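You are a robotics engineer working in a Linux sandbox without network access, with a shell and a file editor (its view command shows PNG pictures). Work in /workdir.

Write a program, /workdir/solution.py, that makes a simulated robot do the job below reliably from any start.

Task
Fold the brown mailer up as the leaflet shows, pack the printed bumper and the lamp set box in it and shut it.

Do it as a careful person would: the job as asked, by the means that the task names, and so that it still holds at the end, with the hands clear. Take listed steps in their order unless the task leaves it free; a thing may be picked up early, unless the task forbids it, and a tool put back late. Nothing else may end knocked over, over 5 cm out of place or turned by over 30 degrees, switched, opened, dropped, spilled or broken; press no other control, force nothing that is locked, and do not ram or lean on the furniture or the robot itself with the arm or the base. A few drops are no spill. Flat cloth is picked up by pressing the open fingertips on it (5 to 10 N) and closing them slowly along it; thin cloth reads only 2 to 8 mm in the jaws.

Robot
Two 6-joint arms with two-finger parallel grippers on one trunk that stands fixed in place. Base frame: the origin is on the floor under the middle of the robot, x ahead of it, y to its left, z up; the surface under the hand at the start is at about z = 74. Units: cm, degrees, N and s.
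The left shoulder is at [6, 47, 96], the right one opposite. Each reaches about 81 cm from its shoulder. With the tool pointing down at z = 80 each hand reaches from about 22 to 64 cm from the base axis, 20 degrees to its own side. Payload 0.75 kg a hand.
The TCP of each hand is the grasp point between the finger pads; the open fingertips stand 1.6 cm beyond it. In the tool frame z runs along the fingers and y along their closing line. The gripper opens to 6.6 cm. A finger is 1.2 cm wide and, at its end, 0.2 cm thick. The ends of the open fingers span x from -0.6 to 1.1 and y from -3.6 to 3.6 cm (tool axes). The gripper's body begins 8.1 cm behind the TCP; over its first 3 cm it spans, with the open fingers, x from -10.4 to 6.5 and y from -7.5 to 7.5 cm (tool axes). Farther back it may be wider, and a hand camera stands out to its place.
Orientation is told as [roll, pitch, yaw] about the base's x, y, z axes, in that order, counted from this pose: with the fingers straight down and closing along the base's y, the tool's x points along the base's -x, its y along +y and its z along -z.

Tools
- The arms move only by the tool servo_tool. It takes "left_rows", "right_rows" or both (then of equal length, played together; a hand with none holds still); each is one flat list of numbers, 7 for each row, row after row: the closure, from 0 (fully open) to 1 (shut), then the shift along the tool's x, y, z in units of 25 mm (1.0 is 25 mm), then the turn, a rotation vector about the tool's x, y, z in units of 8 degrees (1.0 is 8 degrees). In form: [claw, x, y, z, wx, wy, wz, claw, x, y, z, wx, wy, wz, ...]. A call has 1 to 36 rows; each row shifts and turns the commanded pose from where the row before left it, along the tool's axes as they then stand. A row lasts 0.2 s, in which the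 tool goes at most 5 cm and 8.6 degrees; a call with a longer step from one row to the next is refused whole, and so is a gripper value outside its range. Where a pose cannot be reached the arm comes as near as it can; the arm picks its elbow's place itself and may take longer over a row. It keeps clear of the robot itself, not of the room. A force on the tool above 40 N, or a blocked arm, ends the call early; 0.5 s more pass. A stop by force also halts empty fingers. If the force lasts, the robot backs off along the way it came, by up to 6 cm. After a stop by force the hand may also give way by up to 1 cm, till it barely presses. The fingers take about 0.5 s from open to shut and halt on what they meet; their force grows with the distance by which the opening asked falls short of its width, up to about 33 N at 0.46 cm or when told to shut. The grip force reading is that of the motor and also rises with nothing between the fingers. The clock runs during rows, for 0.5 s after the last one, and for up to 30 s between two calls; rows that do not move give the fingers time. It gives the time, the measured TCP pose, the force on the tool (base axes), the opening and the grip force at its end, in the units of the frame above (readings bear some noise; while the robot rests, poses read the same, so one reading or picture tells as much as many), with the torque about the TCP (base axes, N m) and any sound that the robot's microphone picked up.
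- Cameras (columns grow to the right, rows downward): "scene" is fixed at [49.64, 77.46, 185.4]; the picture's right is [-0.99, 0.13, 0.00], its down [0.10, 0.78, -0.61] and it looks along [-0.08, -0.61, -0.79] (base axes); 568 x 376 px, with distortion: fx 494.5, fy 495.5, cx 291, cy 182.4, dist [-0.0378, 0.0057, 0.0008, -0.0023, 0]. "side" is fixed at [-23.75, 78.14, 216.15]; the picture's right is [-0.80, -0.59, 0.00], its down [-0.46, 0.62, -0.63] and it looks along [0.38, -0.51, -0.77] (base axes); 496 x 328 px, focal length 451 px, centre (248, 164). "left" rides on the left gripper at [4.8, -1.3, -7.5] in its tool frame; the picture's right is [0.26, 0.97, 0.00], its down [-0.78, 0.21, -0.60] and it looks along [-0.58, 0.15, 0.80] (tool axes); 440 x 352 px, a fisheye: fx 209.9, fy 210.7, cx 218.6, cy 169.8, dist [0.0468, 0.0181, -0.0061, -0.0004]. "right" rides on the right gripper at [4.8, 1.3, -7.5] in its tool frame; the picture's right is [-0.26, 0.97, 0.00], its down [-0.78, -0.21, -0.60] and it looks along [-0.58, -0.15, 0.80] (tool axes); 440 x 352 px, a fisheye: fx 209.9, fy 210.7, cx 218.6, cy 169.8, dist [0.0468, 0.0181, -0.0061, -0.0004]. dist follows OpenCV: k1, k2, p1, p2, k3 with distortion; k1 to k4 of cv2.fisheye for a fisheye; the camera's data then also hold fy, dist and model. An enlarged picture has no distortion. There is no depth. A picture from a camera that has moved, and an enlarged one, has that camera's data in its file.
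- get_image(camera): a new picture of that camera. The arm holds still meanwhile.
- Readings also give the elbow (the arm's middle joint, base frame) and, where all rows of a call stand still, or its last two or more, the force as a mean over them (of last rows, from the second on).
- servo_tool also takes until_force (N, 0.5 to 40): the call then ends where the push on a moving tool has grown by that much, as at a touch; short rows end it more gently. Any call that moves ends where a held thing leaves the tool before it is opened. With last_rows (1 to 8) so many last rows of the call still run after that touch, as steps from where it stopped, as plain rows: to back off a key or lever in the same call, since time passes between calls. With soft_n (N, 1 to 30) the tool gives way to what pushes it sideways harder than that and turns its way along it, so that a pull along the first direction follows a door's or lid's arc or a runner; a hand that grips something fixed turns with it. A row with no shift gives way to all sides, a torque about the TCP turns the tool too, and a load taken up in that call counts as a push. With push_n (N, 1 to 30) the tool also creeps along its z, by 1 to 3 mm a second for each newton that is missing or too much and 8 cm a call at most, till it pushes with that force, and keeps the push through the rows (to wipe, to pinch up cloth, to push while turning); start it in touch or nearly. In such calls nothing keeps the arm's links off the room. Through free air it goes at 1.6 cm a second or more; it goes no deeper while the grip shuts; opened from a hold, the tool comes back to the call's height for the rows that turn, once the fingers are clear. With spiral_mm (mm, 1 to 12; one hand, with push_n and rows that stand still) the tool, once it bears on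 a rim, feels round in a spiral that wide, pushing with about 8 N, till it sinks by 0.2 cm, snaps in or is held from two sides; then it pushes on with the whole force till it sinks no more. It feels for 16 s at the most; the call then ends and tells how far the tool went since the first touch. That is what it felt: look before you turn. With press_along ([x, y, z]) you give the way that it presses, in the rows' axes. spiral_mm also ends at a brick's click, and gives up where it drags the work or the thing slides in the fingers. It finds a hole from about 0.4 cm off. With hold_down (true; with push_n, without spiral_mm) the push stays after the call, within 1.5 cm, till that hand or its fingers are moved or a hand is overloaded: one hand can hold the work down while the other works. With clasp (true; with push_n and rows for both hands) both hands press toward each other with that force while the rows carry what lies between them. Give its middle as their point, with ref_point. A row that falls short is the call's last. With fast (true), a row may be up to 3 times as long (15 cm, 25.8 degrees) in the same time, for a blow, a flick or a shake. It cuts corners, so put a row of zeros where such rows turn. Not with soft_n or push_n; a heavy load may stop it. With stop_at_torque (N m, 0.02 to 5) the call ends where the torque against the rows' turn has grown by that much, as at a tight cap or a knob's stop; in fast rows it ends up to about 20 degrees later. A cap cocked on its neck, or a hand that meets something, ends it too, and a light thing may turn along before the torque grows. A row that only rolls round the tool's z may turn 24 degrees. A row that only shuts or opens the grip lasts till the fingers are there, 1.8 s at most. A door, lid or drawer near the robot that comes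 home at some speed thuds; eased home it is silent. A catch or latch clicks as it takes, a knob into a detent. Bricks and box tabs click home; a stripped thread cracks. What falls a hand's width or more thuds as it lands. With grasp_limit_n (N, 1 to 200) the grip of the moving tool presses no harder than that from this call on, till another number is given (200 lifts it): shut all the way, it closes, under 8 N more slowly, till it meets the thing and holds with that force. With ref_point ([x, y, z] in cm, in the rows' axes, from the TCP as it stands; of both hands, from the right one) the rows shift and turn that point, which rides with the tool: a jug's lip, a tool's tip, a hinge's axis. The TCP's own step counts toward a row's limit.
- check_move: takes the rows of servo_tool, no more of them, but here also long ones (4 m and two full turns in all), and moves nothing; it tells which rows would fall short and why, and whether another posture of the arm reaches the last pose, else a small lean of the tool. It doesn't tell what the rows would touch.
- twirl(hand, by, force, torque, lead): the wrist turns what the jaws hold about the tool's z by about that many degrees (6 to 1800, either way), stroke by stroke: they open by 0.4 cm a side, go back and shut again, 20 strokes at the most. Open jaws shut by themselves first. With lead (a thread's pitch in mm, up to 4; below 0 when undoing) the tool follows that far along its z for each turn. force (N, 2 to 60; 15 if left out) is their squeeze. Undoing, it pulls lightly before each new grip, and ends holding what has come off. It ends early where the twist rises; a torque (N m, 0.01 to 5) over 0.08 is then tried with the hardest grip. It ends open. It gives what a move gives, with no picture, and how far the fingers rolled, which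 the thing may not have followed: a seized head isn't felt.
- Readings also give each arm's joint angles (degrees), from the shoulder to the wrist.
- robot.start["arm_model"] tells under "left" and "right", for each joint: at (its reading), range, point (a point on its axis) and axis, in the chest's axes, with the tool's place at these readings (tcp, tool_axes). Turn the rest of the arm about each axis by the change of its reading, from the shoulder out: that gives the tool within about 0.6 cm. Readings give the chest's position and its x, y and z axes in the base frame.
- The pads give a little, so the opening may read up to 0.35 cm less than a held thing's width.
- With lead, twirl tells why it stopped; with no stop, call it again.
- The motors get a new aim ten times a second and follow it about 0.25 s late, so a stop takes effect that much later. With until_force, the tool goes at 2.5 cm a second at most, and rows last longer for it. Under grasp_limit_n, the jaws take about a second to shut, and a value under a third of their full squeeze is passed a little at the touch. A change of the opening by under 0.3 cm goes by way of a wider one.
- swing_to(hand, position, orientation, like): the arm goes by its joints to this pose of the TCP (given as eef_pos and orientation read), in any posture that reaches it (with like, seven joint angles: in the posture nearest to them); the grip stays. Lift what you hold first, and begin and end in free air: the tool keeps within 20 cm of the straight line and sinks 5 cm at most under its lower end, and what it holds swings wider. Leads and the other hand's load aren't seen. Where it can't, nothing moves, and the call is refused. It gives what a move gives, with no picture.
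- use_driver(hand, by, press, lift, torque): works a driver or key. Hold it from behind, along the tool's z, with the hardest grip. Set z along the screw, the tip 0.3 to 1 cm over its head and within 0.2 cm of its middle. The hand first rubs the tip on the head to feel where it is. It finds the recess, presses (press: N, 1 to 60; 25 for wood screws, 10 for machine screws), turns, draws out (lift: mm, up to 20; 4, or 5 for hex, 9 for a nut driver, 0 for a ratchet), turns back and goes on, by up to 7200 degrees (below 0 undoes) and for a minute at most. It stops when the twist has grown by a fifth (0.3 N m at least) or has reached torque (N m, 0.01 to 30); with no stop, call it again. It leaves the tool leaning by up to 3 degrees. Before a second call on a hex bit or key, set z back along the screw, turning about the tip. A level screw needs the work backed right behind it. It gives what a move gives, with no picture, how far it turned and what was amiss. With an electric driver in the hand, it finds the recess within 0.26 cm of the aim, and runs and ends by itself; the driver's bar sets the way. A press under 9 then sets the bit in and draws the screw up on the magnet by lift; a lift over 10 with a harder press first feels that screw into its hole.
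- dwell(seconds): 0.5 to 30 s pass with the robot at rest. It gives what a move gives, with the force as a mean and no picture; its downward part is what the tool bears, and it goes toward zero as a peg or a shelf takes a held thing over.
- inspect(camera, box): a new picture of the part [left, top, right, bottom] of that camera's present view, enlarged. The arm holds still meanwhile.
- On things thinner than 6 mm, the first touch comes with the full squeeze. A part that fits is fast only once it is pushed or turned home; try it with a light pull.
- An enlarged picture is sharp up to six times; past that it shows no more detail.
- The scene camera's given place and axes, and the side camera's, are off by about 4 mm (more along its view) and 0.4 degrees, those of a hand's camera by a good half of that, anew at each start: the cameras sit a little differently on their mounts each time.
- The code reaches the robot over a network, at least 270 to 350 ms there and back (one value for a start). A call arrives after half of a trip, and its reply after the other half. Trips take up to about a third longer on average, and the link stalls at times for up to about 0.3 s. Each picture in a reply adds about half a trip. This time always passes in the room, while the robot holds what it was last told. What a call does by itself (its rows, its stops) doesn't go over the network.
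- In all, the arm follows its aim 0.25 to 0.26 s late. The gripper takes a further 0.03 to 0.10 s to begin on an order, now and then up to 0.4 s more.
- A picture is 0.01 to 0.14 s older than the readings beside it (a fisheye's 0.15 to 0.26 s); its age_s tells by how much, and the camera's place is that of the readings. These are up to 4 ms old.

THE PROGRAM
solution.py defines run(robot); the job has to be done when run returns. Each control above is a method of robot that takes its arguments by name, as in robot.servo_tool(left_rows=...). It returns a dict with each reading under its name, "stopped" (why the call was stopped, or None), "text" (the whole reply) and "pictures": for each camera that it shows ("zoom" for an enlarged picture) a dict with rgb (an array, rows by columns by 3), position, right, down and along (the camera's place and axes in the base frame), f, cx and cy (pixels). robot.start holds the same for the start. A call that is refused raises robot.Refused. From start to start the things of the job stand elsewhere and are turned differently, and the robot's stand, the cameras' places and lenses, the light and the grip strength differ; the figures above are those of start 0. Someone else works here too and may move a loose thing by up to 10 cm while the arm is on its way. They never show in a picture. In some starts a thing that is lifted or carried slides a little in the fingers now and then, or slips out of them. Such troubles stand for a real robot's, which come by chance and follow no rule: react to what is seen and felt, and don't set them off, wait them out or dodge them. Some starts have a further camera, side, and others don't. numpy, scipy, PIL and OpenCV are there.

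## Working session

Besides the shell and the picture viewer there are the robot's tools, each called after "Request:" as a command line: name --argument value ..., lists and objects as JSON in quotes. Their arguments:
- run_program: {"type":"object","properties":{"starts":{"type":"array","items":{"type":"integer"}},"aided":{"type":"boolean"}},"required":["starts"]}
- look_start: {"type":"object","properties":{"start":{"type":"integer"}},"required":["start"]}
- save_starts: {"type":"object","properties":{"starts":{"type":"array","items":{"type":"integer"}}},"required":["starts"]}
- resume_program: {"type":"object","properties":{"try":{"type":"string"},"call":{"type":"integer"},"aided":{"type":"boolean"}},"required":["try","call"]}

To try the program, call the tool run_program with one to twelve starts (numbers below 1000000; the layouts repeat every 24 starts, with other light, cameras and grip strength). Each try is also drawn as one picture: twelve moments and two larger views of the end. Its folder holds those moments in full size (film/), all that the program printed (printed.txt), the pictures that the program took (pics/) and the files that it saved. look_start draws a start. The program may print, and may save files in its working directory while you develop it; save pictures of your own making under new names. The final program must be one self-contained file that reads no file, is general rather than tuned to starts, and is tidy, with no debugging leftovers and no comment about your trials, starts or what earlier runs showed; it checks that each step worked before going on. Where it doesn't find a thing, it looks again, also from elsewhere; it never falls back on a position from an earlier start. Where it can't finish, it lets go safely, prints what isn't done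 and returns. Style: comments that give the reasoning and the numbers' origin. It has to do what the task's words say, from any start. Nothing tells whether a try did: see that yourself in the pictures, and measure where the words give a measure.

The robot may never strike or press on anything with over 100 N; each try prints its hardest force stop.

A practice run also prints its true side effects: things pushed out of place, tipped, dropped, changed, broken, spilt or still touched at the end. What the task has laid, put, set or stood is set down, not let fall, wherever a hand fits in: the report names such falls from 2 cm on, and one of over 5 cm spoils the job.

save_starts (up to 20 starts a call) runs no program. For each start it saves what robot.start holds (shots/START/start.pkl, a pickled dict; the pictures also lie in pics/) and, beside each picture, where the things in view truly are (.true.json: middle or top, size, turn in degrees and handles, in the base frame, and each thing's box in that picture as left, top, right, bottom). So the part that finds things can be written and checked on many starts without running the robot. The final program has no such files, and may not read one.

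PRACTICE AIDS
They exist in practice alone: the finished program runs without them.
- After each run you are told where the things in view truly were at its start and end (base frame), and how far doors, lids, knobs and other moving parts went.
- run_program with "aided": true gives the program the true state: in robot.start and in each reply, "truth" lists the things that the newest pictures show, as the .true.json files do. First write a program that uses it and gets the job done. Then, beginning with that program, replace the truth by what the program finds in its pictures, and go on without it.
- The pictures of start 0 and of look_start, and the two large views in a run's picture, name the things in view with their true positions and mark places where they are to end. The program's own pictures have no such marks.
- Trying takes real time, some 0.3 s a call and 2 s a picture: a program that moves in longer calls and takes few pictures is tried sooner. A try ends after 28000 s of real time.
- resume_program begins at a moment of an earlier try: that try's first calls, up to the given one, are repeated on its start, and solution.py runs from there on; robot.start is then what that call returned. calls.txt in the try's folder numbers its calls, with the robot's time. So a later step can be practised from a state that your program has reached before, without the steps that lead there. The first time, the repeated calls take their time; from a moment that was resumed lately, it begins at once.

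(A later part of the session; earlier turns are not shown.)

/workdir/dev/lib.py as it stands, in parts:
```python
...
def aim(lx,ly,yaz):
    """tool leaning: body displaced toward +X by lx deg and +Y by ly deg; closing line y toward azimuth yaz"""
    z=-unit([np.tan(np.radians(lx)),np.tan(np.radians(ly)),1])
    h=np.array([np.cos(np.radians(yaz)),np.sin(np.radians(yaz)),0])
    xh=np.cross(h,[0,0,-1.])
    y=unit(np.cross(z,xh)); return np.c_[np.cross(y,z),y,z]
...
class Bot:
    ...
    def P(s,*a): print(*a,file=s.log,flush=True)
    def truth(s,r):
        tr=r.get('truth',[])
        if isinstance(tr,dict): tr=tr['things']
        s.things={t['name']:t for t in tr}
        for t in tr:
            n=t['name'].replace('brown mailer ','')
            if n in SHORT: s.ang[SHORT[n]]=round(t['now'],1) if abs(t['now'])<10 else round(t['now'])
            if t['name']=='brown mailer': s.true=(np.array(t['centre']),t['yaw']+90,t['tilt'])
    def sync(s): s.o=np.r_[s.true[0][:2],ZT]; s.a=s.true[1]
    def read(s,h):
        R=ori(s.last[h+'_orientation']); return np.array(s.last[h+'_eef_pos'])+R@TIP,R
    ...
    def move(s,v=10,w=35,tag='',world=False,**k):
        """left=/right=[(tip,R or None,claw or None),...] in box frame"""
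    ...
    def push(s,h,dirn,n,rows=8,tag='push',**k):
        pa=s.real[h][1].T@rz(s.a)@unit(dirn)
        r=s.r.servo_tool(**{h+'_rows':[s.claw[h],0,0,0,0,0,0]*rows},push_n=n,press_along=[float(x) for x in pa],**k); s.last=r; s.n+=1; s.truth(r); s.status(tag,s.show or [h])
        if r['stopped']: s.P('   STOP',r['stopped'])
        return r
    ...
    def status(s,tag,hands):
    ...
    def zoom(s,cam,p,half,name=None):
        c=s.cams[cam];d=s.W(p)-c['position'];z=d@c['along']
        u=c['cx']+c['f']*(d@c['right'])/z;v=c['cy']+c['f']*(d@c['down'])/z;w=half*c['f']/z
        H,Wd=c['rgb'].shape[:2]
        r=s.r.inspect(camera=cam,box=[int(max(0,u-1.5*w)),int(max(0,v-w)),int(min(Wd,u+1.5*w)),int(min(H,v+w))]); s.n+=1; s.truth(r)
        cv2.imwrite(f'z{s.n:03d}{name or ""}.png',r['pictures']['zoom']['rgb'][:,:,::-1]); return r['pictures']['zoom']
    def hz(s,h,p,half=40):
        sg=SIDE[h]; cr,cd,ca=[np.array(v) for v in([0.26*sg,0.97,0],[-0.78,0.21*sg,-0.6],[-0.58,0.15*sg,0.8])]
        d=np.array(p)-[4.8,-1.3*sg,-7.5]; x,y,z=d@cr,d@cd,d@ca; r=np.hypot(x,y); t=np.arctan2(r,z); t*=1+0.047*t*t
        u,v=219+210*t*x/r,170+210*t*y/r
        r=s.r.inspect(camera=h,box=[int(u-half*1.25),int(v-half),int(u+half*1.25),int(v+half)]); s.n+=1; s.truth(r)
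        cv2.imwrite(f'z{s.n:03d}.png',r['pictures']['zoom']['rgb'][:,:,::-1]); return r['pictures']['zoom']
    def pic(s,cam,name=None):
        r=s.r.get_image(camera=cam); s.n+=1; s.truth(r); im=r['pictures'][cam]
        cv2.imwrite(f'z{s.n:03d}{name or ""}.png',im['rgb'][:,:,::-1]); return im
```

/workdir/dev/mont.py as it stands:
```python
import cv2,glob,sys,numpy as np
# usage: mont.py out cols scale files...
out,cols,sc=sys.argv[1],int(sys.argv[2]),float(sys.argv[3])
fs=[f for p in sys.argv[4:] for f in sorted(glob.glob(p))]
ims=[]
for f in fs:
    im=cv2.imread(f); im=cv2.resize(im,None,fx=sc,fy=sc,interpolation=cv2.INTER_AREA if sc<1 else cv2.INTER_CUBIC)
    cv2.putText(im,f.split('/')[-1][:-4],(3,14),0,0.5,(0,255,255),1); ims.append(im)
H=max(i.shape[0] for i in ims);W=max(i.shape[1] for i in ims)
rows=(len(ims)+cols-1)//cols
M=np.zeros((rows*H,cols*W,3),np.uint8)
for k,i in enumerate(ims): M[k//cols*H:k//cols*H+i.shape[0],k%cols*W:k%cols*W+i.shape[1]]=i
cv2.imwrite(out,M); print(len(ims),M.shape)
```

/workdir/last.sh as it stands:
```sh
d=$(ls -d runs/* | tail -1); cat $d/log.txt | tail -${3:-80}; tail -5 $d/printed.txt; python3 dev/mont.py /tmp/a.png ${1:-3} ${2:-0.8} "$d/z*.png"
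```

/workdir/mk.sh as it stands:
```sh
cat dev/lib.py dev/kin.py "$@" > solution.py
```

View /tmp/a.png

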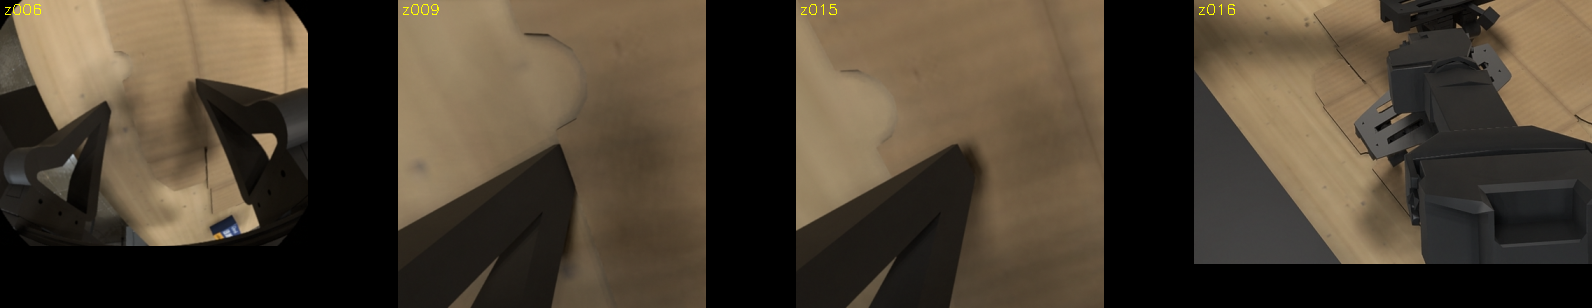

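```bash
cd /workdir; python3 - <<'E'
import pickle,numpy as np
with open('runs/024_start6/J.pkl','rb') as fh:
    while 1:
        try: n,tag,h,qc,qr,F,T=pickle.load(fh)
        except EOFError: break
        print(tag,h[0],qr.round(1),(qc-qr).round(1),F,T)
E
cat runs/024_start6/calls.txt | cut -c1-250; python3 - <<'E'
import json
print(open('/workdir/runs/024_start6/printed.txt').read()[:500])
E
```

```text
app l [40.  25.9 73.6  0.4 80.9 79.1] [-0.   0.6 -0.3 -0.2 -0.6  0.3] [-13.0, 10.7, -1.2] [0.14, 0.29, 0.03]
app r [ 53.   14.5  91.   -0.3  74.6 103.7] [ 0.1 -1.3  0.3  0.  -0.3  0.4] [11.4, 13.3, 0.9] [-0.3, 0.14, 0.02]
app l [ 42.9  43.5  61.1  18.5  75.3 123.5] [ 0.2  0.5 -0.3  0.2 -0.3  0.4] [-13.5, 14.1, -0.3] [0.24, 0.1, -0.11]
app r [ 64.7  27.3  92.8  -4.   43.4 162. ] [ 0.1  1.  -1.   0.3 -0.1 -0. ] [-6.3, -13.2, 1.9] [-0.3, 0.17, -0.02]
down l [ 43.1  52.1  65.3  19.9  63.5 119.1] [ 0.   0.4  0.9  0.3 -0.7 -0.4] [2.5, -1.5, 4.9] [0.21, 0.16, -0.11]
down r [ 64.7  36.8  95.1  -5.4  31.9 163.5] [ 0.1  1.   0.2  0.5 -0.5 -0.2] [0.7, 3.0, 5.1] [-0.31, 0.16, -0.06]
touch l [ 43.1  52.8  65.5  20.3  62.4 118.6] [ 0.   0.8  0.5  0.2 -0.5 -0.2] [0.0, 2.2, 6.8] [0.32, 0.22, -0.15]
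touch r [ 64.7  37.9  95.2  -5.7  30.9 164. ] [ 0.   1.   0.1  0.8 -0.7 -0.5] [-1.2, -2.7, 9.8] [-0.4, 0.47, 0.03]
slide r [ 63.   39.1  92.9  -3.   31.4 159.6] [-1.1  1.2 -0.5  0.1  0.  -0.2] [-14.9, -15.6, 10.8] [0.25, 0.28, 0.13]
lift1.2 r [ 61.6  39.7  91.   -1.1  34.1 156.4] [ 0.4 -2.9  1.4 -1.7 -1.4  2.9] [-11.5, -4.1, -8.5] [0.31, -0.08, 0.16]
lift1.7 r [ 61.   39.7  90.1  -0.7  35.3 155.2] [ 1.  -3.6  2.2 -2.1 -1.9  4. ] [-14.1, -7.9, -8.1] [0.32, -0.07, 0.17]
lift2.2 r [ 60.6  39.7  89.5  -0.2  36.2 154.3] [ 1.4 -4.2  2.9 -2.6 -2.2  4.8] [-16.9, -8.5, -8.7] [0.31, -0.07, 0.19]
lift3.2 r [ 60.   39.7  88.6   0.5  37.5 153.1] [ 1.9 -5.3  3.6 -3.1 -2.3  5.9] [-16.8, -7.4, -9.2] [0.28, -0.06, 0.14]
lift4 r [ 5.730e+01  3.920e+01  8.700e+01 -1.000e-01  3.800e+01  1.526e+02] [ 4.6 -5.8  5.1 -2.5 -1.7  6.3] [-0.3, 0.1, -7.7] [-0.07, 0.14, -0.05]
1 2.4 s servo_tool
2 4.9 s servo_tool
3 7.1 s servo_tool
4 8.7 s servo_tool
5 11.9 s servo_tool
6 12.2 s get_image
7 14.4 s servo_tool
8 17.6 s servo_tool
9 17.9 s inspect
10 19.7 s servo_tool
11 20.9 s servo_tool
12 22.1 s servo_tool
13 23.7 s servo_tool
14 25.1 s servo_tool
15 25.4 s inspect
16 25.8 s inspect
```

View /workdir/runs/024_start6/film.png

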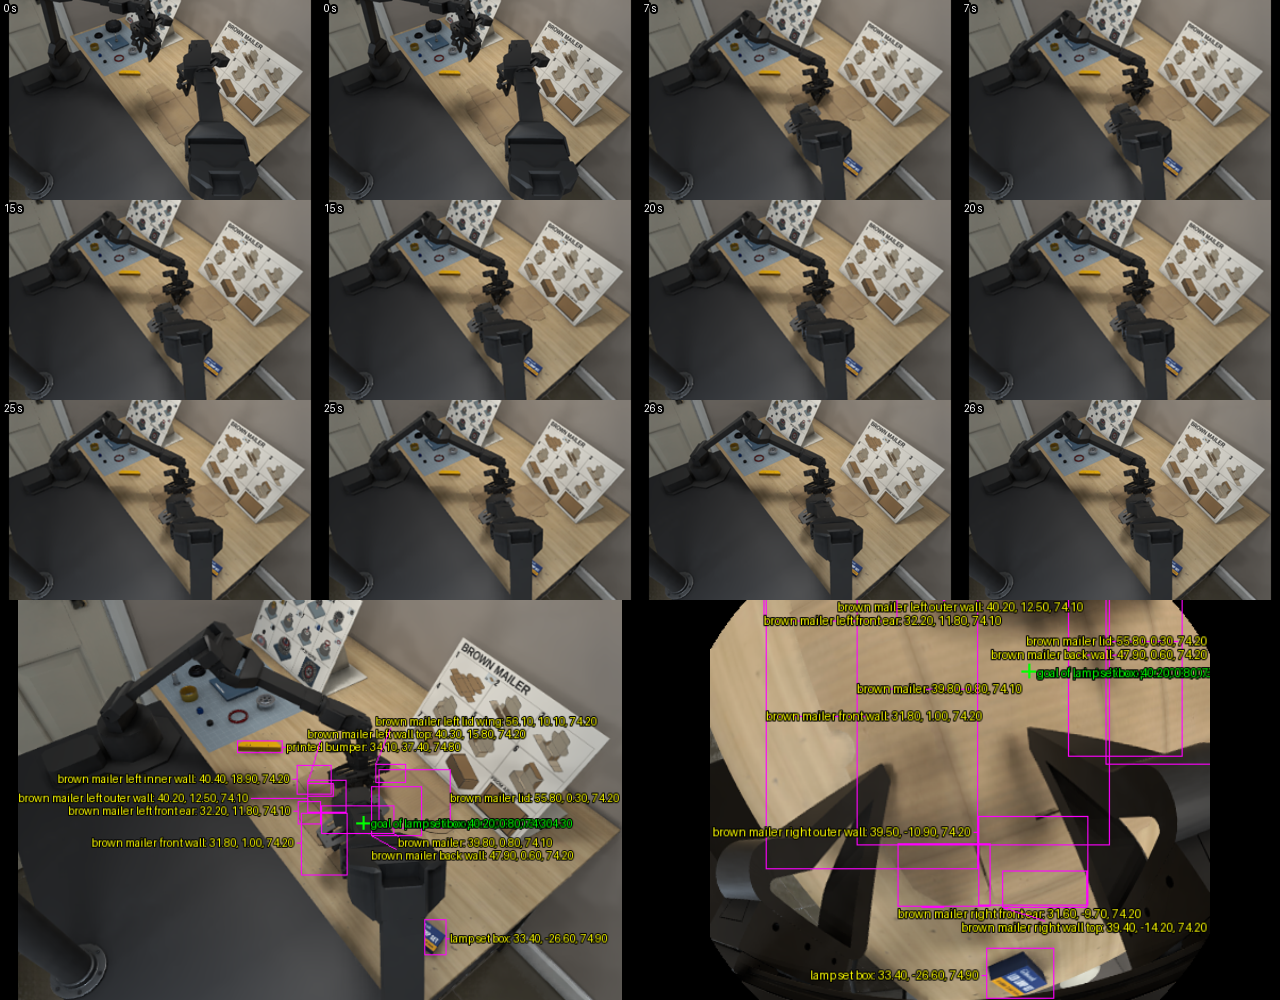

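```bash
cd /workdir; cat > dev/e2.py <<'E'
def run(robot):
    b=Bot(robot); b.sync(); b.show=['left','right']; b.comp=False
    b.hz('right',(0.25,-3.3,1.6),30); b.pic('right')
    for i in range(9):
        p,R=b.cmd['right']
        b.move(right=[(p+(0,0,0.2),)],world=True,tag='up',v=1); b.P(b.ang['F'],b.last['right_torque'],b.last['right_orientation'])
        b.hz('right',(0.25,-3.3,1.6),30)
        if b.ang['F']<1: break
E
sh mk.sh dev/e2.py
```

```text
(no output)
```

Request:
resume_program --try "runs/024_start6" --call 13 --aided true

```text
start 6: the program ran to its end; ended at 27 s after 6 calls; force stops 0; side effects: mailer is still touched; picture: runs/025_start6/film.png
truly, at the start (base frame, cm): brown mailer middle [37.9, 1.3, 74.1], turned -96.0 degrees; printed bumper middle [34.1, 37.4, 74.8], turned 142.0 degrees; brown mailer inside top [38.3, 1.2, 74.3], turned -96.0 degrees; lamp set box middle [33.4, -26.6, 74.9], turned -78.0 degrees; brown mailer right wall top middle [36.3, -13.6, 74.1], turned to -0.0 degrees (shut 90.0, open 0.0); brown mailer right outer wall middle [36.7, -10.4, 74.1], turned to -0.0 degrees (shut 90.0, open 0.0); brown mailer right inner wall middle [36.0, -16.7, 74.1], turned to -0.0 degrees (shut 90.0, open 0.0); brown mailer right front ear middle [28.9, -8.6, 74.1], turned to -0.0 degrees (shut 90.0, open 0.0); brown mailer left front ear middle [31.1, 12.8, 74.1], turned to -0.0 degrees (shut 90.0, open 0.0); brown mailer left wall top middle [39.4, 16.2, 74.1], turned to -0.0 degrees (shut 90.0, open 0.0); brown mailer left outer wall middle [39.1, 13.0, 74.1], turned to -0.0 degrees (shut 90.0, open 0.0); brown mailer left inner wall middle [39.7, 19.3, 74.1], turned to -0.0 degrees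 (shut 90.0, open 0.0); brown mailer right back ear middle [44.6, -10.2, 74.1], turned to 0.0 degrees (shut 90.0, open 0.0); brown mailer front wall middle [29.9, 2.1, 74.1], turned to 0.0 degrees (shut 90.0, open 0.0); brown mailer left back ear middle [46.9, 11.2, 74.1], turned to 0.0 degrees (shut 90.0, open 0.0); brown mailer back wall middle [45.9, 0.5, 74.1], turned to -0.0 degrees (shut 90.0, open 0.0)
truly, at the end (base frame, cm): brown mailer middle [39.8, 0.8, 74.1], turned -92.0 degrees; printed bumper middle [34.1, 37.4, 74.8], turned 142.0 degrees; brown mailer inside top [40.2, 0.7, 74.3], turned -92.0 degrees; lamp set box middle [33.4, -26.6, 74.9], turned -78.0 degrees; brown mailer front wall middle [31.7, 1.0, 74.2], turned to -0.0 degrees (shut 90.0, open 0.0); brown mailer back wall middle [47.8, 0.5, 74.2], turned to 0.1 degrees (shut 90.0, open 0.0); brown mailer left outer wall middle [40.2, 12.5, 74.2], turned to 0.0 degrees (shut 90.0, open 0.0); brown mailer left back ear middle [48.0, 11.2, 74.2], turned to 0.2 degrees (shut 90.0, open 0.0); brown mailer right front ear middle [31.5, -9.7, 74.2], turned to 0.1 degrees (shut 90.0, open 0.0); brown mailer left wall top middle [40.3, 15.7, 74.2], turned to -0.0 degrees (shut 90.0, open 0.0); brown mailer right outer wall middle [39.4, -11.0, 74.2], turned to 0.3 degrees (shut 90.0, open 0.0); brown mailer left front ear middle [32.2, 11.8, 74.1], turned to 0.0 degrees (shut 90.0, open 0.0); brown mailer left inner wall middle [40.4, 18.9, 74.2], turned to -0.0 degrees (shut 90.0, open 0.0); brown mailer lid middle [55.7, 0.2, 74.2], turned to 0.2 degrees (shut 90.0, open 0.0); brown mailer left lid wing middle [56.1, 10.0, 74.2], turned to 0.0 degrees (shut 90.0, open 0.0); brown mailer right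 wall top middle [39.2, -14.2, 74.2], turned to -0.0 degrees (shut 90.0, open 0.0)
truly, parts that move: brown mailer right wall top turns from 90 (shut) to 0 (open) degrees: -0 at the start, -0 to -0 on the way, -0 at the end; brown mailer right outer wall turns from 90 (shut) to 0 (open) degrees: -0 at the start, -0 to 0.3 on the way, 0.3 at the end; brown mailer right inner wall turns from 90 (shut) to 0 (open) degrees: -0 at the start, -0 to -0 on the way, -0 at the end; brown mailer right front ear turns from 90 (shut) to 0 (open) degrees: -0 at the start, -0 to 0.1 on the way, 0.1 at the end; brown mailer left front ear turns from 90 (shut) to 0 (open) degrees: -0 at the start, -0 to -0 on the way, 0 at the end; brown mailer left wall top turns from 90 (shut) to 0 (open) degrees: -0 at the start, -0 to -0 on the way, -0 at the end; brown mailer left outer wall turns from 90 (shut) to 0 (open) degrees: -0 at the start, -0 to 0.1 on the way, 0 at the end; brown mailer left inner wall turns from 90 (shut) to 0 (open) degrees: -0 at the start, -0 to -0 on the way, -0 at the end
```

```bash
cd /workdir; sh last.sh 4 0.9
```

```text
3 up |l [2.83, 3.88, 0.67] e[0.11, 0.02, 0.02] 0.1d F[2, 6, 20] w0.0 |r [-7.21, -2.23, 1.96] e[0.16, -0.01, -0.1] 0.1d F[-16, -6, -10] w6.6 |box [0.1, 0.0] 0 t0 F12
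12 [0.28, -0.05, 0.22] [6.4, 12.8, -92.8]
5 up |l [2.83, 3.86, 0.67] e[0.11, 0.0, 0.02] 0.1d F[1, 6, 20] w0.0 |r [-5.02, -2.38, 3.03] e[2.35, -0.17, 0.77] 2.5d F[0, 3, -8] w6.6 |box [0.2, 0.0] 0 t0 
-0.0 [0.14, 0.01, 0.02] [7.8, 14.1, -94.0]
4 (396, 1584, 3)
```

View /tmp/a.png

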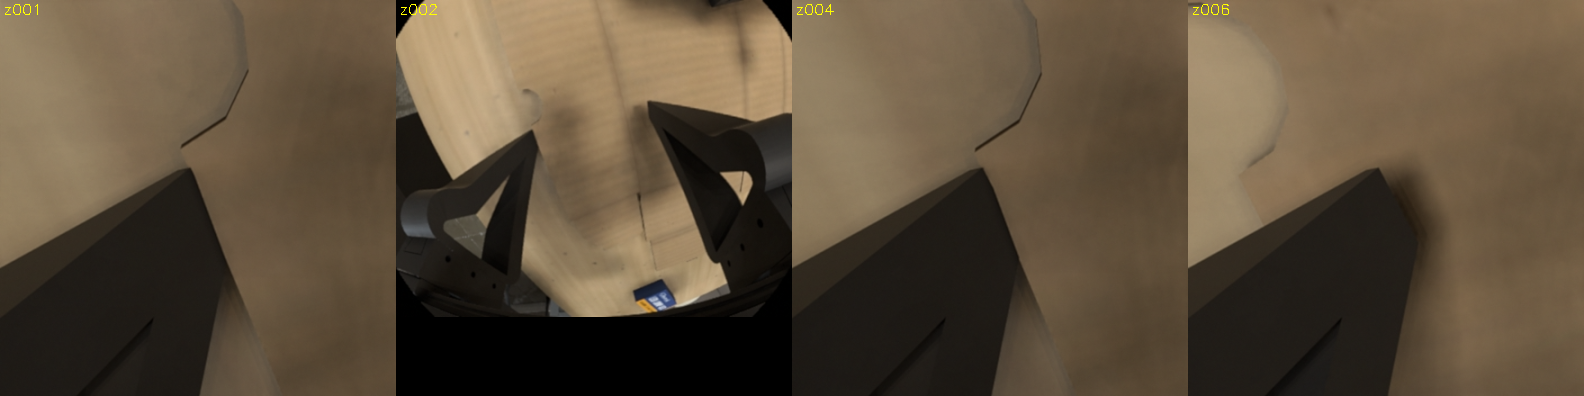

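```bash
cd /workdir
cat > dev/e1.py <<'E'
def run(robot):
    b=Bot(robot); b.sync(); b.show=['left','right']
    RL=aim(-8,0,0)
    y=RL[:,1]
    def L(p): return np.array(p)+3.3*y      # p = outer finger's inner tip
    Y=-3
    RH=aim(10,25,180)
    H=np.array((3,4,0))
    b.move(left=[((3,15,20),aim(0,0,135),1)],right=[((-5,-15,20),aim(0,0,45),0)],v=20,tag='app')
    b.move(left=[(H+(0,0,12),RH,1)],right=[(L((-12,Y,10)),RL,0)],v=20,tag='app')
    b.move(left=[(H+(0,0,1.8),)],right=[(L((-12,Y,1.4)),)],v=8,tag='down')
    b.move(left=[(H+(0,0,0.8),)],right=[(L((-12,Y,0.3)),)],v=1.5,tag='touch')
    r=b.push('left',(0,0,-1),17,12,hold_down=True)
    b.pic('right')
    b.move(right=[(L((-9.5,Y,0.0)),)],v=2,tag='slide')
    b.move(right=[(L((-7.3,Y,0.0)),)],v=2,tag='slide')
    b.move(right=[(L((-6.8,Y,1.5)),),(L((-6.3,Y,3.2)),)],v=5,tag='lift')
    b.hz('right',(0.25,-3.3,1.6),30)
    if b.ang['F']<5: return
    b.move(right=[(L((-6.0,Y,4.2)),),(L((-5.6,Y,4.6)),)],v=5,tag='lift')
    b.hz('right',(0.25,-3.3,1.6),30)
    if b.ang['F']<10: return
    for X,z in((-5.3,4.3),(-8,4.3),(-10,4.3),(-4,4.3),(-8,4.3),(-3,4.0),(-8,4),(-2,3.2),(-8,4)):
        b.move(right=[(L((X,Y,z)),)],v=3,tag=f'fold{X}')
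    r=robot.dwell(seconds=20); b.truth(r); b.status('dwell',[])
    r=robot.dwell(seconds=30); b.truth(r); b.status('dwell',[])
    b.zoom('scene',(-5,0,0),14)
E
sh mk.sh dev/e1.py
```

```text
(no output)
```

Request:
run_program --starts '[6]' --aided true

```text
start 6: the program ran to its end; ended at 19 s after 10 calls; force stops 0; side effects: mailer is still touched; picture: runs/026_start6/film.png
truly, at the start (base frame, cm): brown mailer middle [37.9, 1.3, 74.1], turned -96.0 degrees; printed bumper middle [34.1, 37.4, 74.8], turned 142.0 degrees; brown mailer inside top [38.3, 1.2, 74.3], turned -96.0 degrees; lamp set box middle [33.4, -26.6, 74.9], turned -78.0 degrees; brown mailer right wall top middle [36.3, -13.6, 74.1], turned to -0.0 degrees (shut 90.0, open 0.0); brown mailer right outer wall middle [36.7, -10.4, 74.1], turned to -0.0 degrees (shut 90.0, open 0.0); brown mailer right inner wall middle [36.0, -16.7, 74.1], turned to -0.0 degrees (shut 90.0, open 0.0); brown mailer right front ear middle [28.9, -8.6, 74.1], turned to -0.0 degrees (shut 90.0, open 0.0); brown mailer left front ear middle [31.1, 12.8, 74.1], turned to -0.0 degrees (shut 90.0, open 0.0); brown mailer left wall top middle [39.4, 16.2, 74.1], turned to -0.0 degrees (shut 90.0, open 0.0); brown mailer left outer wall middle [39.1, 13.0, 74.1], turned to -0.0 degrees (shut 90.0, open 0.0); brown mailer left inner wall middle [39.7, 19.3, 74.1], turned to -0.0 degrees (shut 90.0, open 0.0); brown mailer right back ear middle [44.6, -10.2, 74.1], turned to 0.0 degrees (shut 90.0, open 0.0); brown mailer front wall middle [29.9, 2.1, 74.1], turned to 0.0 degrees (shut 90.0, open 0.0); brown mailer left back ear middle [46.9, 11.2, 74.1], turned to 0.0 degrees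 (shut 90.0, open 0.0); brown mailer back wall middle [45.9, 0.5, 74.1], turned to -0.0 degrees (shut 90.0, open 0.0)
truly, at the end (base frame, cm): brown mailer middle [40.0, 0.5, 74.1], turned -92.0 degrees; printed bumper middle [34.1, 37.4, 74.8], turned 142.0 degrees; brown mailer inside top [40.4, 0.4, 74.3], turned -92.0 degrees; lamp set box middle [33.4, -26.6, 74.9], turned -78.0 degrees; brown mailer front wall middle [32.0, 0.7, 74.2], turned to -0.0 degrees (shut 90.0, open 0.0); brown mailer left outer wall middle [40.4, 12.2, 74.2], turned to 0.0 degrees (shut 90.0, open 0.0); brown mailer back wall middle [48.0, 0.2, 74.1], turned to 0.0 degrees (shut 90.0, open 0.0); brown mailer left back ear middle [48.2, 10.9, 74.2], turned to 0.2 degrees (shut 90.0, open 0.0); brown mailer right front ear middle [31.7, -10.0, 74.2], turned to 0.0 degrees (shut 90.0, open 0.0); brown mailer left wall top middle [40.5, 15.4, 74.2], turned to -0.0 degrees (shut 90.0, open 0.0); brown mailer left front ear middle [32.4, 11.4, 74.2], turned to 0.1 degrees (shut 90.0, open 0.0); brown mailer right outer wall middle [39.6, -11.3, 74.2], turned to 0.3 degrees (shut 90.0, open 0.0); brown mailer left inner wall middle [40.6, 18.6, 74.2], turned to -0.0 degrees (shut 90.0, open 0.0); brown mailer left lid wing middle [56.3, 9.7, 74.2], turned to -0.0 degrees (shut 90.0, open 0.0); brown mailer lid middle [55.9, -0.1, 74.2], turned to 0.3 degrees (shut 90.0, open 0.0); brown mailer right wall top middle [39.5, -14.5, 74.2], turned to 0.0 degrees (shut 90.0, open 0.0)
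truly, parts that move: brown mailer right wall top turns from 90 (shut) to 0 (open) degrees: -0 at the start, -0 to -0 on the way, 0 at the end; brown mailer right outer wall turns from 90 (shut) to 0 (open) degrees: -0 at the start, -0 to 0.3 on the way, 0.3 at the end; brown mailer right inner wall turns from 90 (shut) to 0 (open) degrees: -0 at the start, -0 to -0 on the way, -0 at the end; brown mailer right front ear turns from 90 (shut) to 0 (open) degrees: -0 at the start, -0 to -0 on the way, 0 at the end; brown mailer left front ear turns from 90 (shut) to 0 (open) degrees: -0 at the start, -0 to 0.1 on the way, 0.1 at the end; brown mailer left wall top turns from 90 (shut) to 0 (open) degrees: -0 at the start, -0 to -0 on the way, -0 at the end; brown mailer left outer wall turns from 90 (shut) to 0 (open) degrees: -0 at the start, -0 to 0.1 on the way, 0 at the end; brown mailer left inner wall turns from 90 (shut) to 0 (open) degrees: -0 at the start, -0 to -0 on the way, -0 at the end
```

```bash
cd /workdir; sh last.sh 4 0.7
```

```text
1 app |l [2.88, 14.96, 19.83] e[-0.12, -0.04, -0.17] 0.4d F[-14, 9, -1] w0.0 |r [-5.02, -15.1, 19.93] e[-0.02, -0.1, -0.07] 0.4d F[10, 14, 1] w6.6 |box [0.0, 0.0] 0 t0 
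2 app |l [2.84, 4.08, 11.52] e[-0.16, 0.08, -0.48] 0.6d F[3, 0, 4] w0.0 |r [-8.73, -3.2, 10.18] e[-0.0, -0.2, -0.28] 0.7d F[-5, -18, 0] w6.6 |box [0.0, 0.0] 0 t0 
3 down |l [2.76, 3.95, 1.34] e[-0.24, -0.05, -0.46] 0.7d F[-1, 2, 5] w0.0 |r [-8.75, -3.17, 1.73] e[-0.02, -0.17, -0.13] 0.8d F[0, 1, 5] w6.6 |box [0.0, 0.0] 0 t0 
   WARN touch right 50.4 [ 67.  44.  79.  -9.  54. 168.] [ 67.  45.  79.  -9.  55. 168.]
4 touch |l [2.84, 3.79, 0.84] e[-0.16, -0.21, 0.04] 0.3d F[-14, 11, 9] w0.0 |r [-8.81, -3.23, 0.77] e[-0.08, -0.23, 0.01] 0.8d F[-2, -4, 11] w6.6 |box [0.0, -0.1] 0 t0 
5 push |l [3.2, 3.37, 0.8] e[0.2, -0.63, -0.0] 1.2d F[-12, 11, 20] w0.0 |r [-8.79, -3.23, 0.76] e[-0.06, -0.23, 0.0] 0.8d F[-2, -4, 12] w6.6 |box [0.4, -0.6] 1 t0 
7 slide |l [3.22, 3.33, 0.8] e[0.22, -0.67, -0.0] 1.3d F[-11, 9, 19] w0.0 |r [-7.22, -2.6, 0.74] e[-0.98, 0.4, 0.28] 1.4d F[-13, -19, 11] w6.6 |box [0.5, -0.6] 1 t0 
8 slide |l [3.8, 3.39, 0.81] e[0.8, -0.61, 0.01] 1.9d F[-9, 11, 17] w0.0 |r [-6.63, -2.26, 0.69] e[-2.59, 0.74, 0.23] 2.8d F[-23, -24, 15] w6.6 |box [1.0, -0.5] 1 t0 
9 lift |l [4.43, 3.38, 0.82] e[1.43, -0.62, 0.02] 3.0d F[-3, 8, 19] w0.0 |r [-3.07, -3.1, 3.13] e[-0.04, -0.1, -0.53] 0.9d F[-1, -2, -7] w6.6 |box [2.2, -0.6] 4 t0 
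2 (308, 1232, 3)
```

```bash
cd /workdir; cat > dev/e1.py <<'E'
def run(robot):
    b=Bot(robot); b.sync(); b.show=['left']
    RH=aim(0,-15,90)
    RL=aim(0,8,90)
    y=RL[:,1]
    def L(p): return np.array(p)-3.3*y      # p = outer finger's inner tip
    X=2.5
    b.move(right=[((X,-1,12),RH,1)],left=[(L((X,22,10)),RL,0)],v=20,tag='app')
    b.move(right=[((X,-1,1.2),)],left=[(L((X,22,1.2)),)],v=8,tag='down')
    b.move(right=[((X,-1,0.5),)],left=[(L((X,22,0.2)),)],v=1.5,tag='touch')
    r=b.push('right',(0,0,-1),15,10,hold_down=True)
    b.pic('left')
    b.move(left=[(L((X,18.6,0.0)),)],v=2,tag='push')
    for f,d in((10,2.3),(20,2.2),(30,2),(45,1.5),(60,1.0),(75,0.5)):
        f=np.radians(f)
        b.move(left=[(L((X,15+5.9*np.cos(f)-d,0.2+5.9*np.sin(f))),)],v=3,tag=f'lift{np.degrees(f):.0f}')
    b.pic('left')
    for Y,z in((16.5,4.3),(19,4.3),(21,4.3),(21,2),(17,3),(15.3,3),(19,3),(14,3),(19,3),(13,3),(19,3)):
        b.move(left=[(L((X,Y,z)),)],v=3,tag=f'fold{Y}')
    r=robot.dwell(seconds=20); b.truth(r); b.status('dwell',[])
    r=robot.dwell(seconds=30); b.truth(r); b.status('dwell',[])
    b.zoom('scene',(0,15,0),14)
E
sh mk.sh dev/e1.py
```

```text
(no output)
```

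Request:
run_program --starts '[6]' --aided true

```text
start 6: the program ran to its end; ended at 96 s after 27 calls; force stops 1, the hardest at 40 N; side effects: mailer is still touched; picture: runs/027_start6/film.png
truly, at the start (base frame, cm): brown mailer middle [37.9, 1.3, 74.1], turned -96.0 degrees; printed bumper middle [34.1, 37.4, 74.8], turned 142.0 degrees; brown mailer inside top [38.3, 1.2, 74.3], turned -96.0 degrees; lamp set box middle [33.4, -26.6, 74.9], turned -78.0 degrees; brown mailer right wall top middle [36.3, -13.6, 74.1], turned to -0.0 degrees (shut 90.0, open 0.0); brown mailer right outer wall middle [36.7, -10.4, 74.1], turned to -0.0 degrees (shut 90.0, open 0.0); brown mailer right inner wall middle [36.0, -16.7, 74.1], turned to -0.0 degrees (shut 90.0, open 0.0); brown mailer right front ear middle [28.9, -8.6, 74.1], turned to -0.0 degrees (shut 90.0, open 0.0); brown mailer left front ear middle [31.1, 12.8, 74.1], turned to -0.0 degrees (shut 90.0, open 0.0); brown mailer left wall top middle [39.4, 16.2, 74.1], turned to -0.0 degrees (shut 90.0, open 0.0); brown mailer left outer wall middle [39.1, 13.0, 74.1], turned to -0.0 degrees (shut 90.0, open 0.0); brown mailer left inner wall middle [39.7, 19.3, 74.1], turned to -0.0 degrees (shut 90.0, open 0.0); brown mailer right back ear middle [44.6, -10.2, 74.1], turned to 0.0 degrees (shut 90.0, open 0.0); brown mailer front wall middle [29.9, 2.1, 74.1], turned to 0.0 degrees (shut 90.0, open 0.0); brown mailer left back ear middle [46.9, 11.2, 74.1], turned to 0.0 degrees (shut 90.0, open 0.0); brown mailer back wall middle [45.9, 0.5, 74.1], turned to -0.0 degrees (shut 90.0, open 0.0)
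truly, at the end (base frame, cm): brown mailer middle [38.0, -0.5, 74.1], turned -96.0 degrees; printed bumper middle [34.1, 37.4, 74.8], turned 142.0 degrees; brown mailer inside top [38.4, -0.6, 74.3], turned -96.0 degrees; lamp set box middle [33.4, -26.6, 74.9], turned -78.0 degrees; brown mailer back wall middle [46.1, -1.3, 74.1], turned to 0.0 degrees (shut 90.0, open 0.0); brown mailer left inner wall middle [39.8, 17.5, 74.3], turned to 1.0 degrees (shut 90.0, open 0.0); brown mailer left wall top middle [39.5, 14.4, 74.2], turned to 0.9 degrees (shut 90.0, open 0.0); brown mailer left outer wall middle [39.2, 11.2, 74.2], turned to 0.3 degrees (shut 90.0, open 0.0); brown mailer left back ear middle [47.0, 9.4, 74.2], turned to 0.1 degrees (shut 90.0, open 0.0); brown mailer front wall middle [30.1, 0.2, 74.2], turned to 0.1 degrees (shut 90.0, open 0.0); brown mailer right back ear middle [44.9, -12.0, 74.2], turned to 0.0 degrees (shut 90.0, open 0.0); brown mailer right outer wall middle [36.9, -12.2, 74.2], turned to 0.0 degrees (shut 90.0, open 0.0); brown mailer lid middle [53.9, -2.1, 74.2], turned to 0.0 degrees (shut 90.0, open 0.0); brown mailer left front ear middle [31.2, 10.9, 74.2], turned to 0.0 degrees (shut 90.0, open 0.0); brown mailer right front ear middle [29.1, -10.5, 74.2], turned to 0.0 degrees (shut 90.0, open 0.0); brown mailer right wall top middle [36.6, -15.5, 74.2], turned to -0.0 degrees (shut 90.0, open 0.0)
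truly, parts that move: brown mailer right wall top turns from 90 (shut) to 0 (open) degrees: -0 at the start, -0 to -0 on the way, -0 at the end; brown mailer right outer wall turns from 90 (shut) to 0 (open) degrees: -0 at the start, -0 to 0.1 on the way, 0 at the end; brown mailer right inner wall turns from 90 (shut) to 0 (open) degrees: -0 at the start, -0 to -0 on the way, -0 at the end; brown mailer right front ear turns from 90 (shut) to 0 (open) degrees: -0 at the start, -0 to -0 on the way, 0 at the end; brown mailer left front ear turns from 90 (shut) to 0 (open) degrees: -0 at the start, -0 to -0 on the way, 0 at the end; brown mailer left wall top turns from 90 (shut) to 0 (open) degrees: -0 at the start, -0 to 2.7 on the way, 0.9 at the end; brown mailer left outer wall turns from 90 (shut) to 0 (open) degrees: -0 at the start, -0 to 3.3 on the way, 0.3 at the end; brown mailer left inner wall turns from 90 (shut) to 0 (open) degrees: -0 at the start, -0 to 2.4 on the way, 1 at the end
```

```bash
cd /workdir; sh last.sh 4 0.7
```

```text
1 app |l [2.41, 18.77, 10.43] e[-0.09, 0.03, -0.03] 0.5d F[-8, 4, 3] w6.6 |box [0.0, 0.0] 0 t0 
2 down |l [2.44, 18.87, 1.48] e[-0.06, 0.14, -0.18] 0.6d F[3, -1, 4] w6.6 |box [0.0, 0.0] 0 t0 
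3 touch |l [2.37, 18.93, 0.51] e[-0.13, 0.2, -0.15] 0.8d F[0, 2, 10] w6.6 |box [0.0, 0.0] 0 t0 
4 push |l [2.37, 18.95, 0.5] e[-0.13, 0.21, -0.16] 0.8d F[1, 1, 10] w6.6 |box [0.1, 0.3] 0 t0 
6 push |l [2.64, 17.64, 0.37] e[0.14, 2.31, -0.09] 3.4d F[7, -4, 4] w6.6 |box [0.2, 0.3] 0 t0 
   STOP stopped in row 9 (left hand): the force on the tool passed its limit at 40 N (the readings are from after the stop); the commanded pose is now the measured one []
7 lift10 |l [2.62, 15.69, 1.58] e[0.12, 0.45, -0.1] 0.6d F[-5, 6, -3] w6.6 |box [0.3, -1.6] 0 t0 Li2.4 Lo3.3 Lt2.7
8 lift20 |l [2.53, 15.03, 2.5] e[0.03, -0.05, -0.18] 0.5d F[-1, 1, -8] w6.6 |box [0.3, -1.8] 0 t0 Li1.1 Lt1.0
9 lift30 |l [2.53, 14.84, 3.46] e[0.03, 0.0, -0.15] 0.5d F[0, 0, -8] w6.6 |box [0.3, -1.8] 0 t0 Li1.1 Lt1.0
10 lift45 |l [2.47, 14.42, 4.71] e[-0.03, 0.01, -0.13] 0.4d F[1, 1, -8] w6.6 |box [0.3, -1.8] 0 t0 Li1.1 Lt1.0
11 lift60 |l [2.43, 13.67, 5.6] e[-0.07, -0.02, -0.17] 0.4d F[1, 1, -9] w6.6 |box [0.3, -1.8] 0 t0 Li1.1 Lt1.0
12 lift75 |l [2.44, 12.74, 6.16] e[-0.06, -0.02, -0.2] 0.3d F[-13, 10, 1] w6.6 |box [0.3, -1.8] 0 t0 Li1.1 Lt1.0
14 fold16.5 |l [2.42, 13.28, 4.44] e[-0.08, 0.05, -0.32] 0.5d F[2, -1, 5] w6.6 |box [0.3, -1.8] 0 t0 Li1.1 Lt1.0
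15 fold19 |l [2.53, 15.81, 4.48] e[0.03, 0.07, -0.28] 0.4d F[15, -8, -5] w6.6 |box [0.3, -1.8] 0 t0 Li1.1 Lt1.0
16 fold21 |l [2.47, 17.72, 4.57] e[-0.03, -0.02, -0.19] 0.5d F[15, -8, -6] w6.6 |box [0.3, -1.8] 0 t0 Li1.1 Lt1.0
17 fold21 |l [2.41, 17.84, 2.2] e[-0.09, 0.11, -0.26] 0.1d F[0, 0, 5] w6.6 |box [0.3, -1.8] 0 t0 Li1.1 Lt1.0
18 fold17 |l [2.4, 13.69, 3.31] e[-0.1, -0.04, -0.15] 0.5d F[-12, 9, 3] w6.6 |box [0.3, -1.8] 0 t0 Li1.1 Lt1.0
19 fold15.3 |l [2.43, 12.05, 3.28] e[-0.07, 0.02, -0.18] 0.4d F[-13, 10, 2] w6.6 |box [0.3, -1.8] 0 t0 Li1.1 Lt1.0
20 fold19 |l [2.48, 15.79, 3.26] e[-0.02, 0.06, -0.2] 0.4d F[15, -8, -7] w6.6 |box [0.3, -1.8] 0 t0 Li1.1 Lt1.0
21 fold14 |l [2.51, 10.84, 3.25] e[0.01, 0.1, -0.21] 0.3d F[-13, 9, 3] w6.6 |box [0.3, -1.8] 0 t0 Li1.1 Lt1.0
22 fold19 |l [2.48, 15.84, 3.18] e[-0.02, 0.1, -0.28] 0.5d F[14, -10, -7] w6.6 |box [0.3, -1.8] 0 t0 Li1.1 Lt1.0
23 fold13 |l [2.71, 10.28, 3.35] e[0.21, 0.55, -0.11] 0.5d F[-13, 15, 3] w6.6 |box [0.4, -1.9] 0 t0 Li1.1 Lt1.0
24 fold19 |l [2.41, 15.71, 3.26] e[-0.09, -0.02, -0.2] 0.5d F[14, -9, -6] w6.6 |box [0.4, -1.8] 0 t0 Li1.1 Lt1.0
24 dwell |box [0.3, -1.8] 0 t0 Li1.1 Lt1.0
24 dwell |box [0.3, -1.8] 0 t0 Li1.0
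3 (264, 1592, 3)
```

```bash
cd /workdir
cat > dev/e1.py <<'E'
def run(robot):
    b=Bot(robot); b.sync(); b.show=['right']
    Y=-3; XB=-11.25
    def T(lean,z): 
        R=aim(lean,0,180); return (np.array((XB+3.3,Y,z)),R,0)
    b.move(right=[T(-8,8)],left=[((0,25,20),)],v=20,tag='app')
    zz=[]
    for lean,z0 in((-8,0.46),(8,0.76)):
        b.move(right=[T(lean,2)],v=8,tag='down')
        b.move(right=[T(lean,z0-0.3)],v=1.5,tag='touch')
        p,R=b.read('right'); zz.append((p[2]-ZT,np.degrees(np.arcsin(R[2,1]))))
    b.P(zz)
    # y points to -X (finger B); height of B = z+3.3*sin(t+e), of A = z-3.3*sin(t+e)
    (z1,t1),(z2,t2)=zz
    e=np.degrees((z2-0.3-z1)/3.3-np.radians(t1+t2))/2; zt=z1+3.3*np.sin(np.radians(t1+e))
    b.P('tilt error',e,'table',zt)
    l0=-2.3-e
    b.move(right=[T(l0,2)],v=8,tag='up')
    b.move(right=[T(l0,zt+0.1)],v=1.5,tag='touch')
    b.push('right',(0,0,-1),16,8); b.P(b.last['right_torque'],b.last['right_orientation'])
    b.pic('right')
    r=robot.servo_tool(right_rows=[0.1,0,0,0,0,0,0,0.2,0,0,0,0,0,0,0.3,0,0,0,0,0,0]+[0.4,0,0,0,0,0,0]*5,push_n=16,grasp_limit_n=16); b.last=r; b.truth(r); b.claw['right']=0.4; b.status('close',['right']); b.P(r['right_grasp_force'],r['stopped'])
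    b.pic('right')
    w=r['right_width']
    for i in range(7):
        r=robot.servo_tool(right_rows=[0.4,0,0,0,2.5/8,0,0]*2,push_n=16,ref_point=[0.25,-w/2,1.6]); b.last=r; b.truth(r); b.status('rot',['right']); b.P(r['right_grasp_force'],r['right_orientation'],r['right_torque'],r['stopped'])
        if r['stopped']: break
    b.pic('right')
    r=robot.servo_tool(right_rows=[0,0,0,0,0,0,0]*4); b.last=r; b.truth(r); b.status('open',['right'])
    b.pic('right')
E
python3 - <<'E'
exec(open('/workdir/dev/lib.py').read())
R=aim(-8,0,180); print(R.round(2)); print((R@Rot.from_rotvec([np.radians(10),0,0]).as_matrix()).round(2))
E
sh mk.sh dev/e1.py
```

```text
[[-0.   -0.99  0.14]
 [-1.    0.   -0.  ]
 [-0.   -0.14 -0.99]]
[[-0.   -0.95  0.31]
 [-1.    0.   -0.  ]
 [-0.   -0.31 -0.95]]
```

```bash
cd /workdir; sed -i 's#0,0,0,2.5/8,0,0#0,0,0,-2.5/8,0,0#' dev/e1.py; sh mk.sh dev/e1.py
```

```text
(no output)
```

Request:
run_program --starts '[6]' --aided true

```text
start 6: the program ran to its end; ended at 33 s after 21 calls; force stops 0; side effects: mailer front is still touched; picture: runs/028_start6/film.png
truly, at the start (base frame, cm): brown mailer middle [37.9, 1.3, 74.1], turned -96.0 degrees; printed bumper middle [34.1, 37.4, 74.8], turned 142.0 degrees; brown mailer inside top [38.3, 1.2, 74.3], turned -96.0 degrees; lamp set box middle [33.4, -26.6, 74.9], turned -78.0 degrees; brown mailer right wall top middle [36.3, -13.6, 74.1], turned to -0.0 degrees (shut 90.0, open 0.0); brown mailer right outer wall middle [36.7, -10.4, 74.1], turned to -0.0 degrees (shut 90.0, open 0.0); brown mailer right inner wall middle [36.0, -16.7, 74.1], turned to -0.0 degrees (shut 90.0, open 0.0); brown mailer right front ear middle [28.9, -8.6, 74.1],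 turned to -0.0 degrees (shut 90.0, open 0.0); brown mailer left front ear middle [31.1, 12.8, 74.1], turned to -0.0 degrees (shut 90.0, open 0.0); brown mailer left wall top middle [39.4, 16.2, 74.1], turned to -0.0 degrees (shut 90.0, open 0.0); brown mailer left outer wall middle [39.1, 13.0, 74.1], turned to -0.0 degrees (shut 90.0, open 0.0); brown mailer left inner wall middle [39.7, 19.3, 74.1], turned to -0.0 degrees (shut 90.0, open 0.0); brown mailer right back ear middle [44.6, -10.2, 74.1], turned to 0.0 degrees (shut 90.0, open 0.0); brown mailer front wall middle [29.9, 2.1, 74.1], turned to 0.0 degrees (shut 90.0, open 0.0); brown mailer left back ear middle [46.9, 11.2, 74.1], turned to 0.0 degrees (shut 90.0, open 0.0); brown mailer back wall middle [45.9, 0.5, 74.1], turned to -0.0 degrees (shut 90.0, open 0.0)
truly, at the end (base frame, cm): brown mailer middle [38.8, 1.8, 74.1], turned -96.0 degrees; printed bumper middle [34.1, 37.4, 74.8], turned 142.0 degrees; brown mailer inside top [39.2, 1.7, 74.3], turned -96.0 degrees; lamp set box middle [33.4, -26.6, 74.9], turned -78.0 degrees; brown mailer front wall middle [30.8, 2.6, 74.1], turned to 0.0 degrees (shut 90.0, open 0.0); brown mailer right front ear middle [29.8, -8.1, 74.2], turned to 0.3 degrees (shut 90.0, open 0.0); brown mailer right outer wall middle [37.6, -9.9, 74.2], turned to 0.2 degrees (shut 90.0, open 0.0); brown mailer left front ear middle [32.0, 13.3, 74.2], turned to 0.4 degrees (shut 90.0, open 0.0); brown mailer right wall top middle [37.2, -13.2, 74.2], turned to -0.0 degrees (shut 90.0, open 0.0); brown mailer left outer wall middle [40.0, 13.4, 74.2], turned to 0.3 degrees (shut 90.0, open 0.0); brown mailer back wall middle [46.8, 0.9, 74.2], turned to -0.0 degrees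 (shut 90.0, open 0.0); brown mailer right inner wall middle [36.9, -16.3, 74.2], turned to -0.0 degrees (shut 90.0, open 0.0); brown mailer right back ear middle [45.5, -9.7, 74.2], turned to 0.0 degrees (shut 90.0, open 0.0); brown mailer left wall top middle [40.3, 16.7, 74.2], turned to -0.0 degrees (shut 90.0, open 0.0); brown mailer left back ear middle [47.8, 11.6, 74.2], turned to 0.1 degrees (shut 90.0, open 0.0); brown mailer left inner wall middle [40.7, 19.8, 74.2], turned to -0.0 degrees (shut 90.0, open 0.0)
truly, parts that move: brown mailer right wall top turns from 90 (shut) to 0 (open) degrees: -0 at the start, -0 to -0 on the way, -0 at the end; brown mailer right outer wall turns from 90 (shut) to 0 (open) degrees: -0 at the start, -0 to 0.2 on the way, 0.2 at the end; brown mailer right inner wall turns from 90 (shut) to 0 (open) degrees: -0 at the start, -0 to -0 on the way, -0 at the end; brown mailer right front ear turns from 90 (shut) to 0 (open) degrees: -0 at the start, -0 to 0.3 on the way, 0.3 at the end; brown mailer left front ear turns from 90 (shut) to 0 (open) degrees: -0 at the start, -0 to 0.4 on the way, 0.4 at the end; brown mailer left wall top turns from 90 (shut) to 0 (open) degrees: -0 at the start, -0 to -0 on the way, -0 at the end; brown mailer left outer wall turns from 90 (shut) to 0 (open) degrees: -0 at the start, -0 to 0.3 on the way, 0.3 at the end; brown mailer left inner wall turns from 90 (shut) to 0 (open) degrees: -0 at the start, -0 to -0 on the way, -0 at the end
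```

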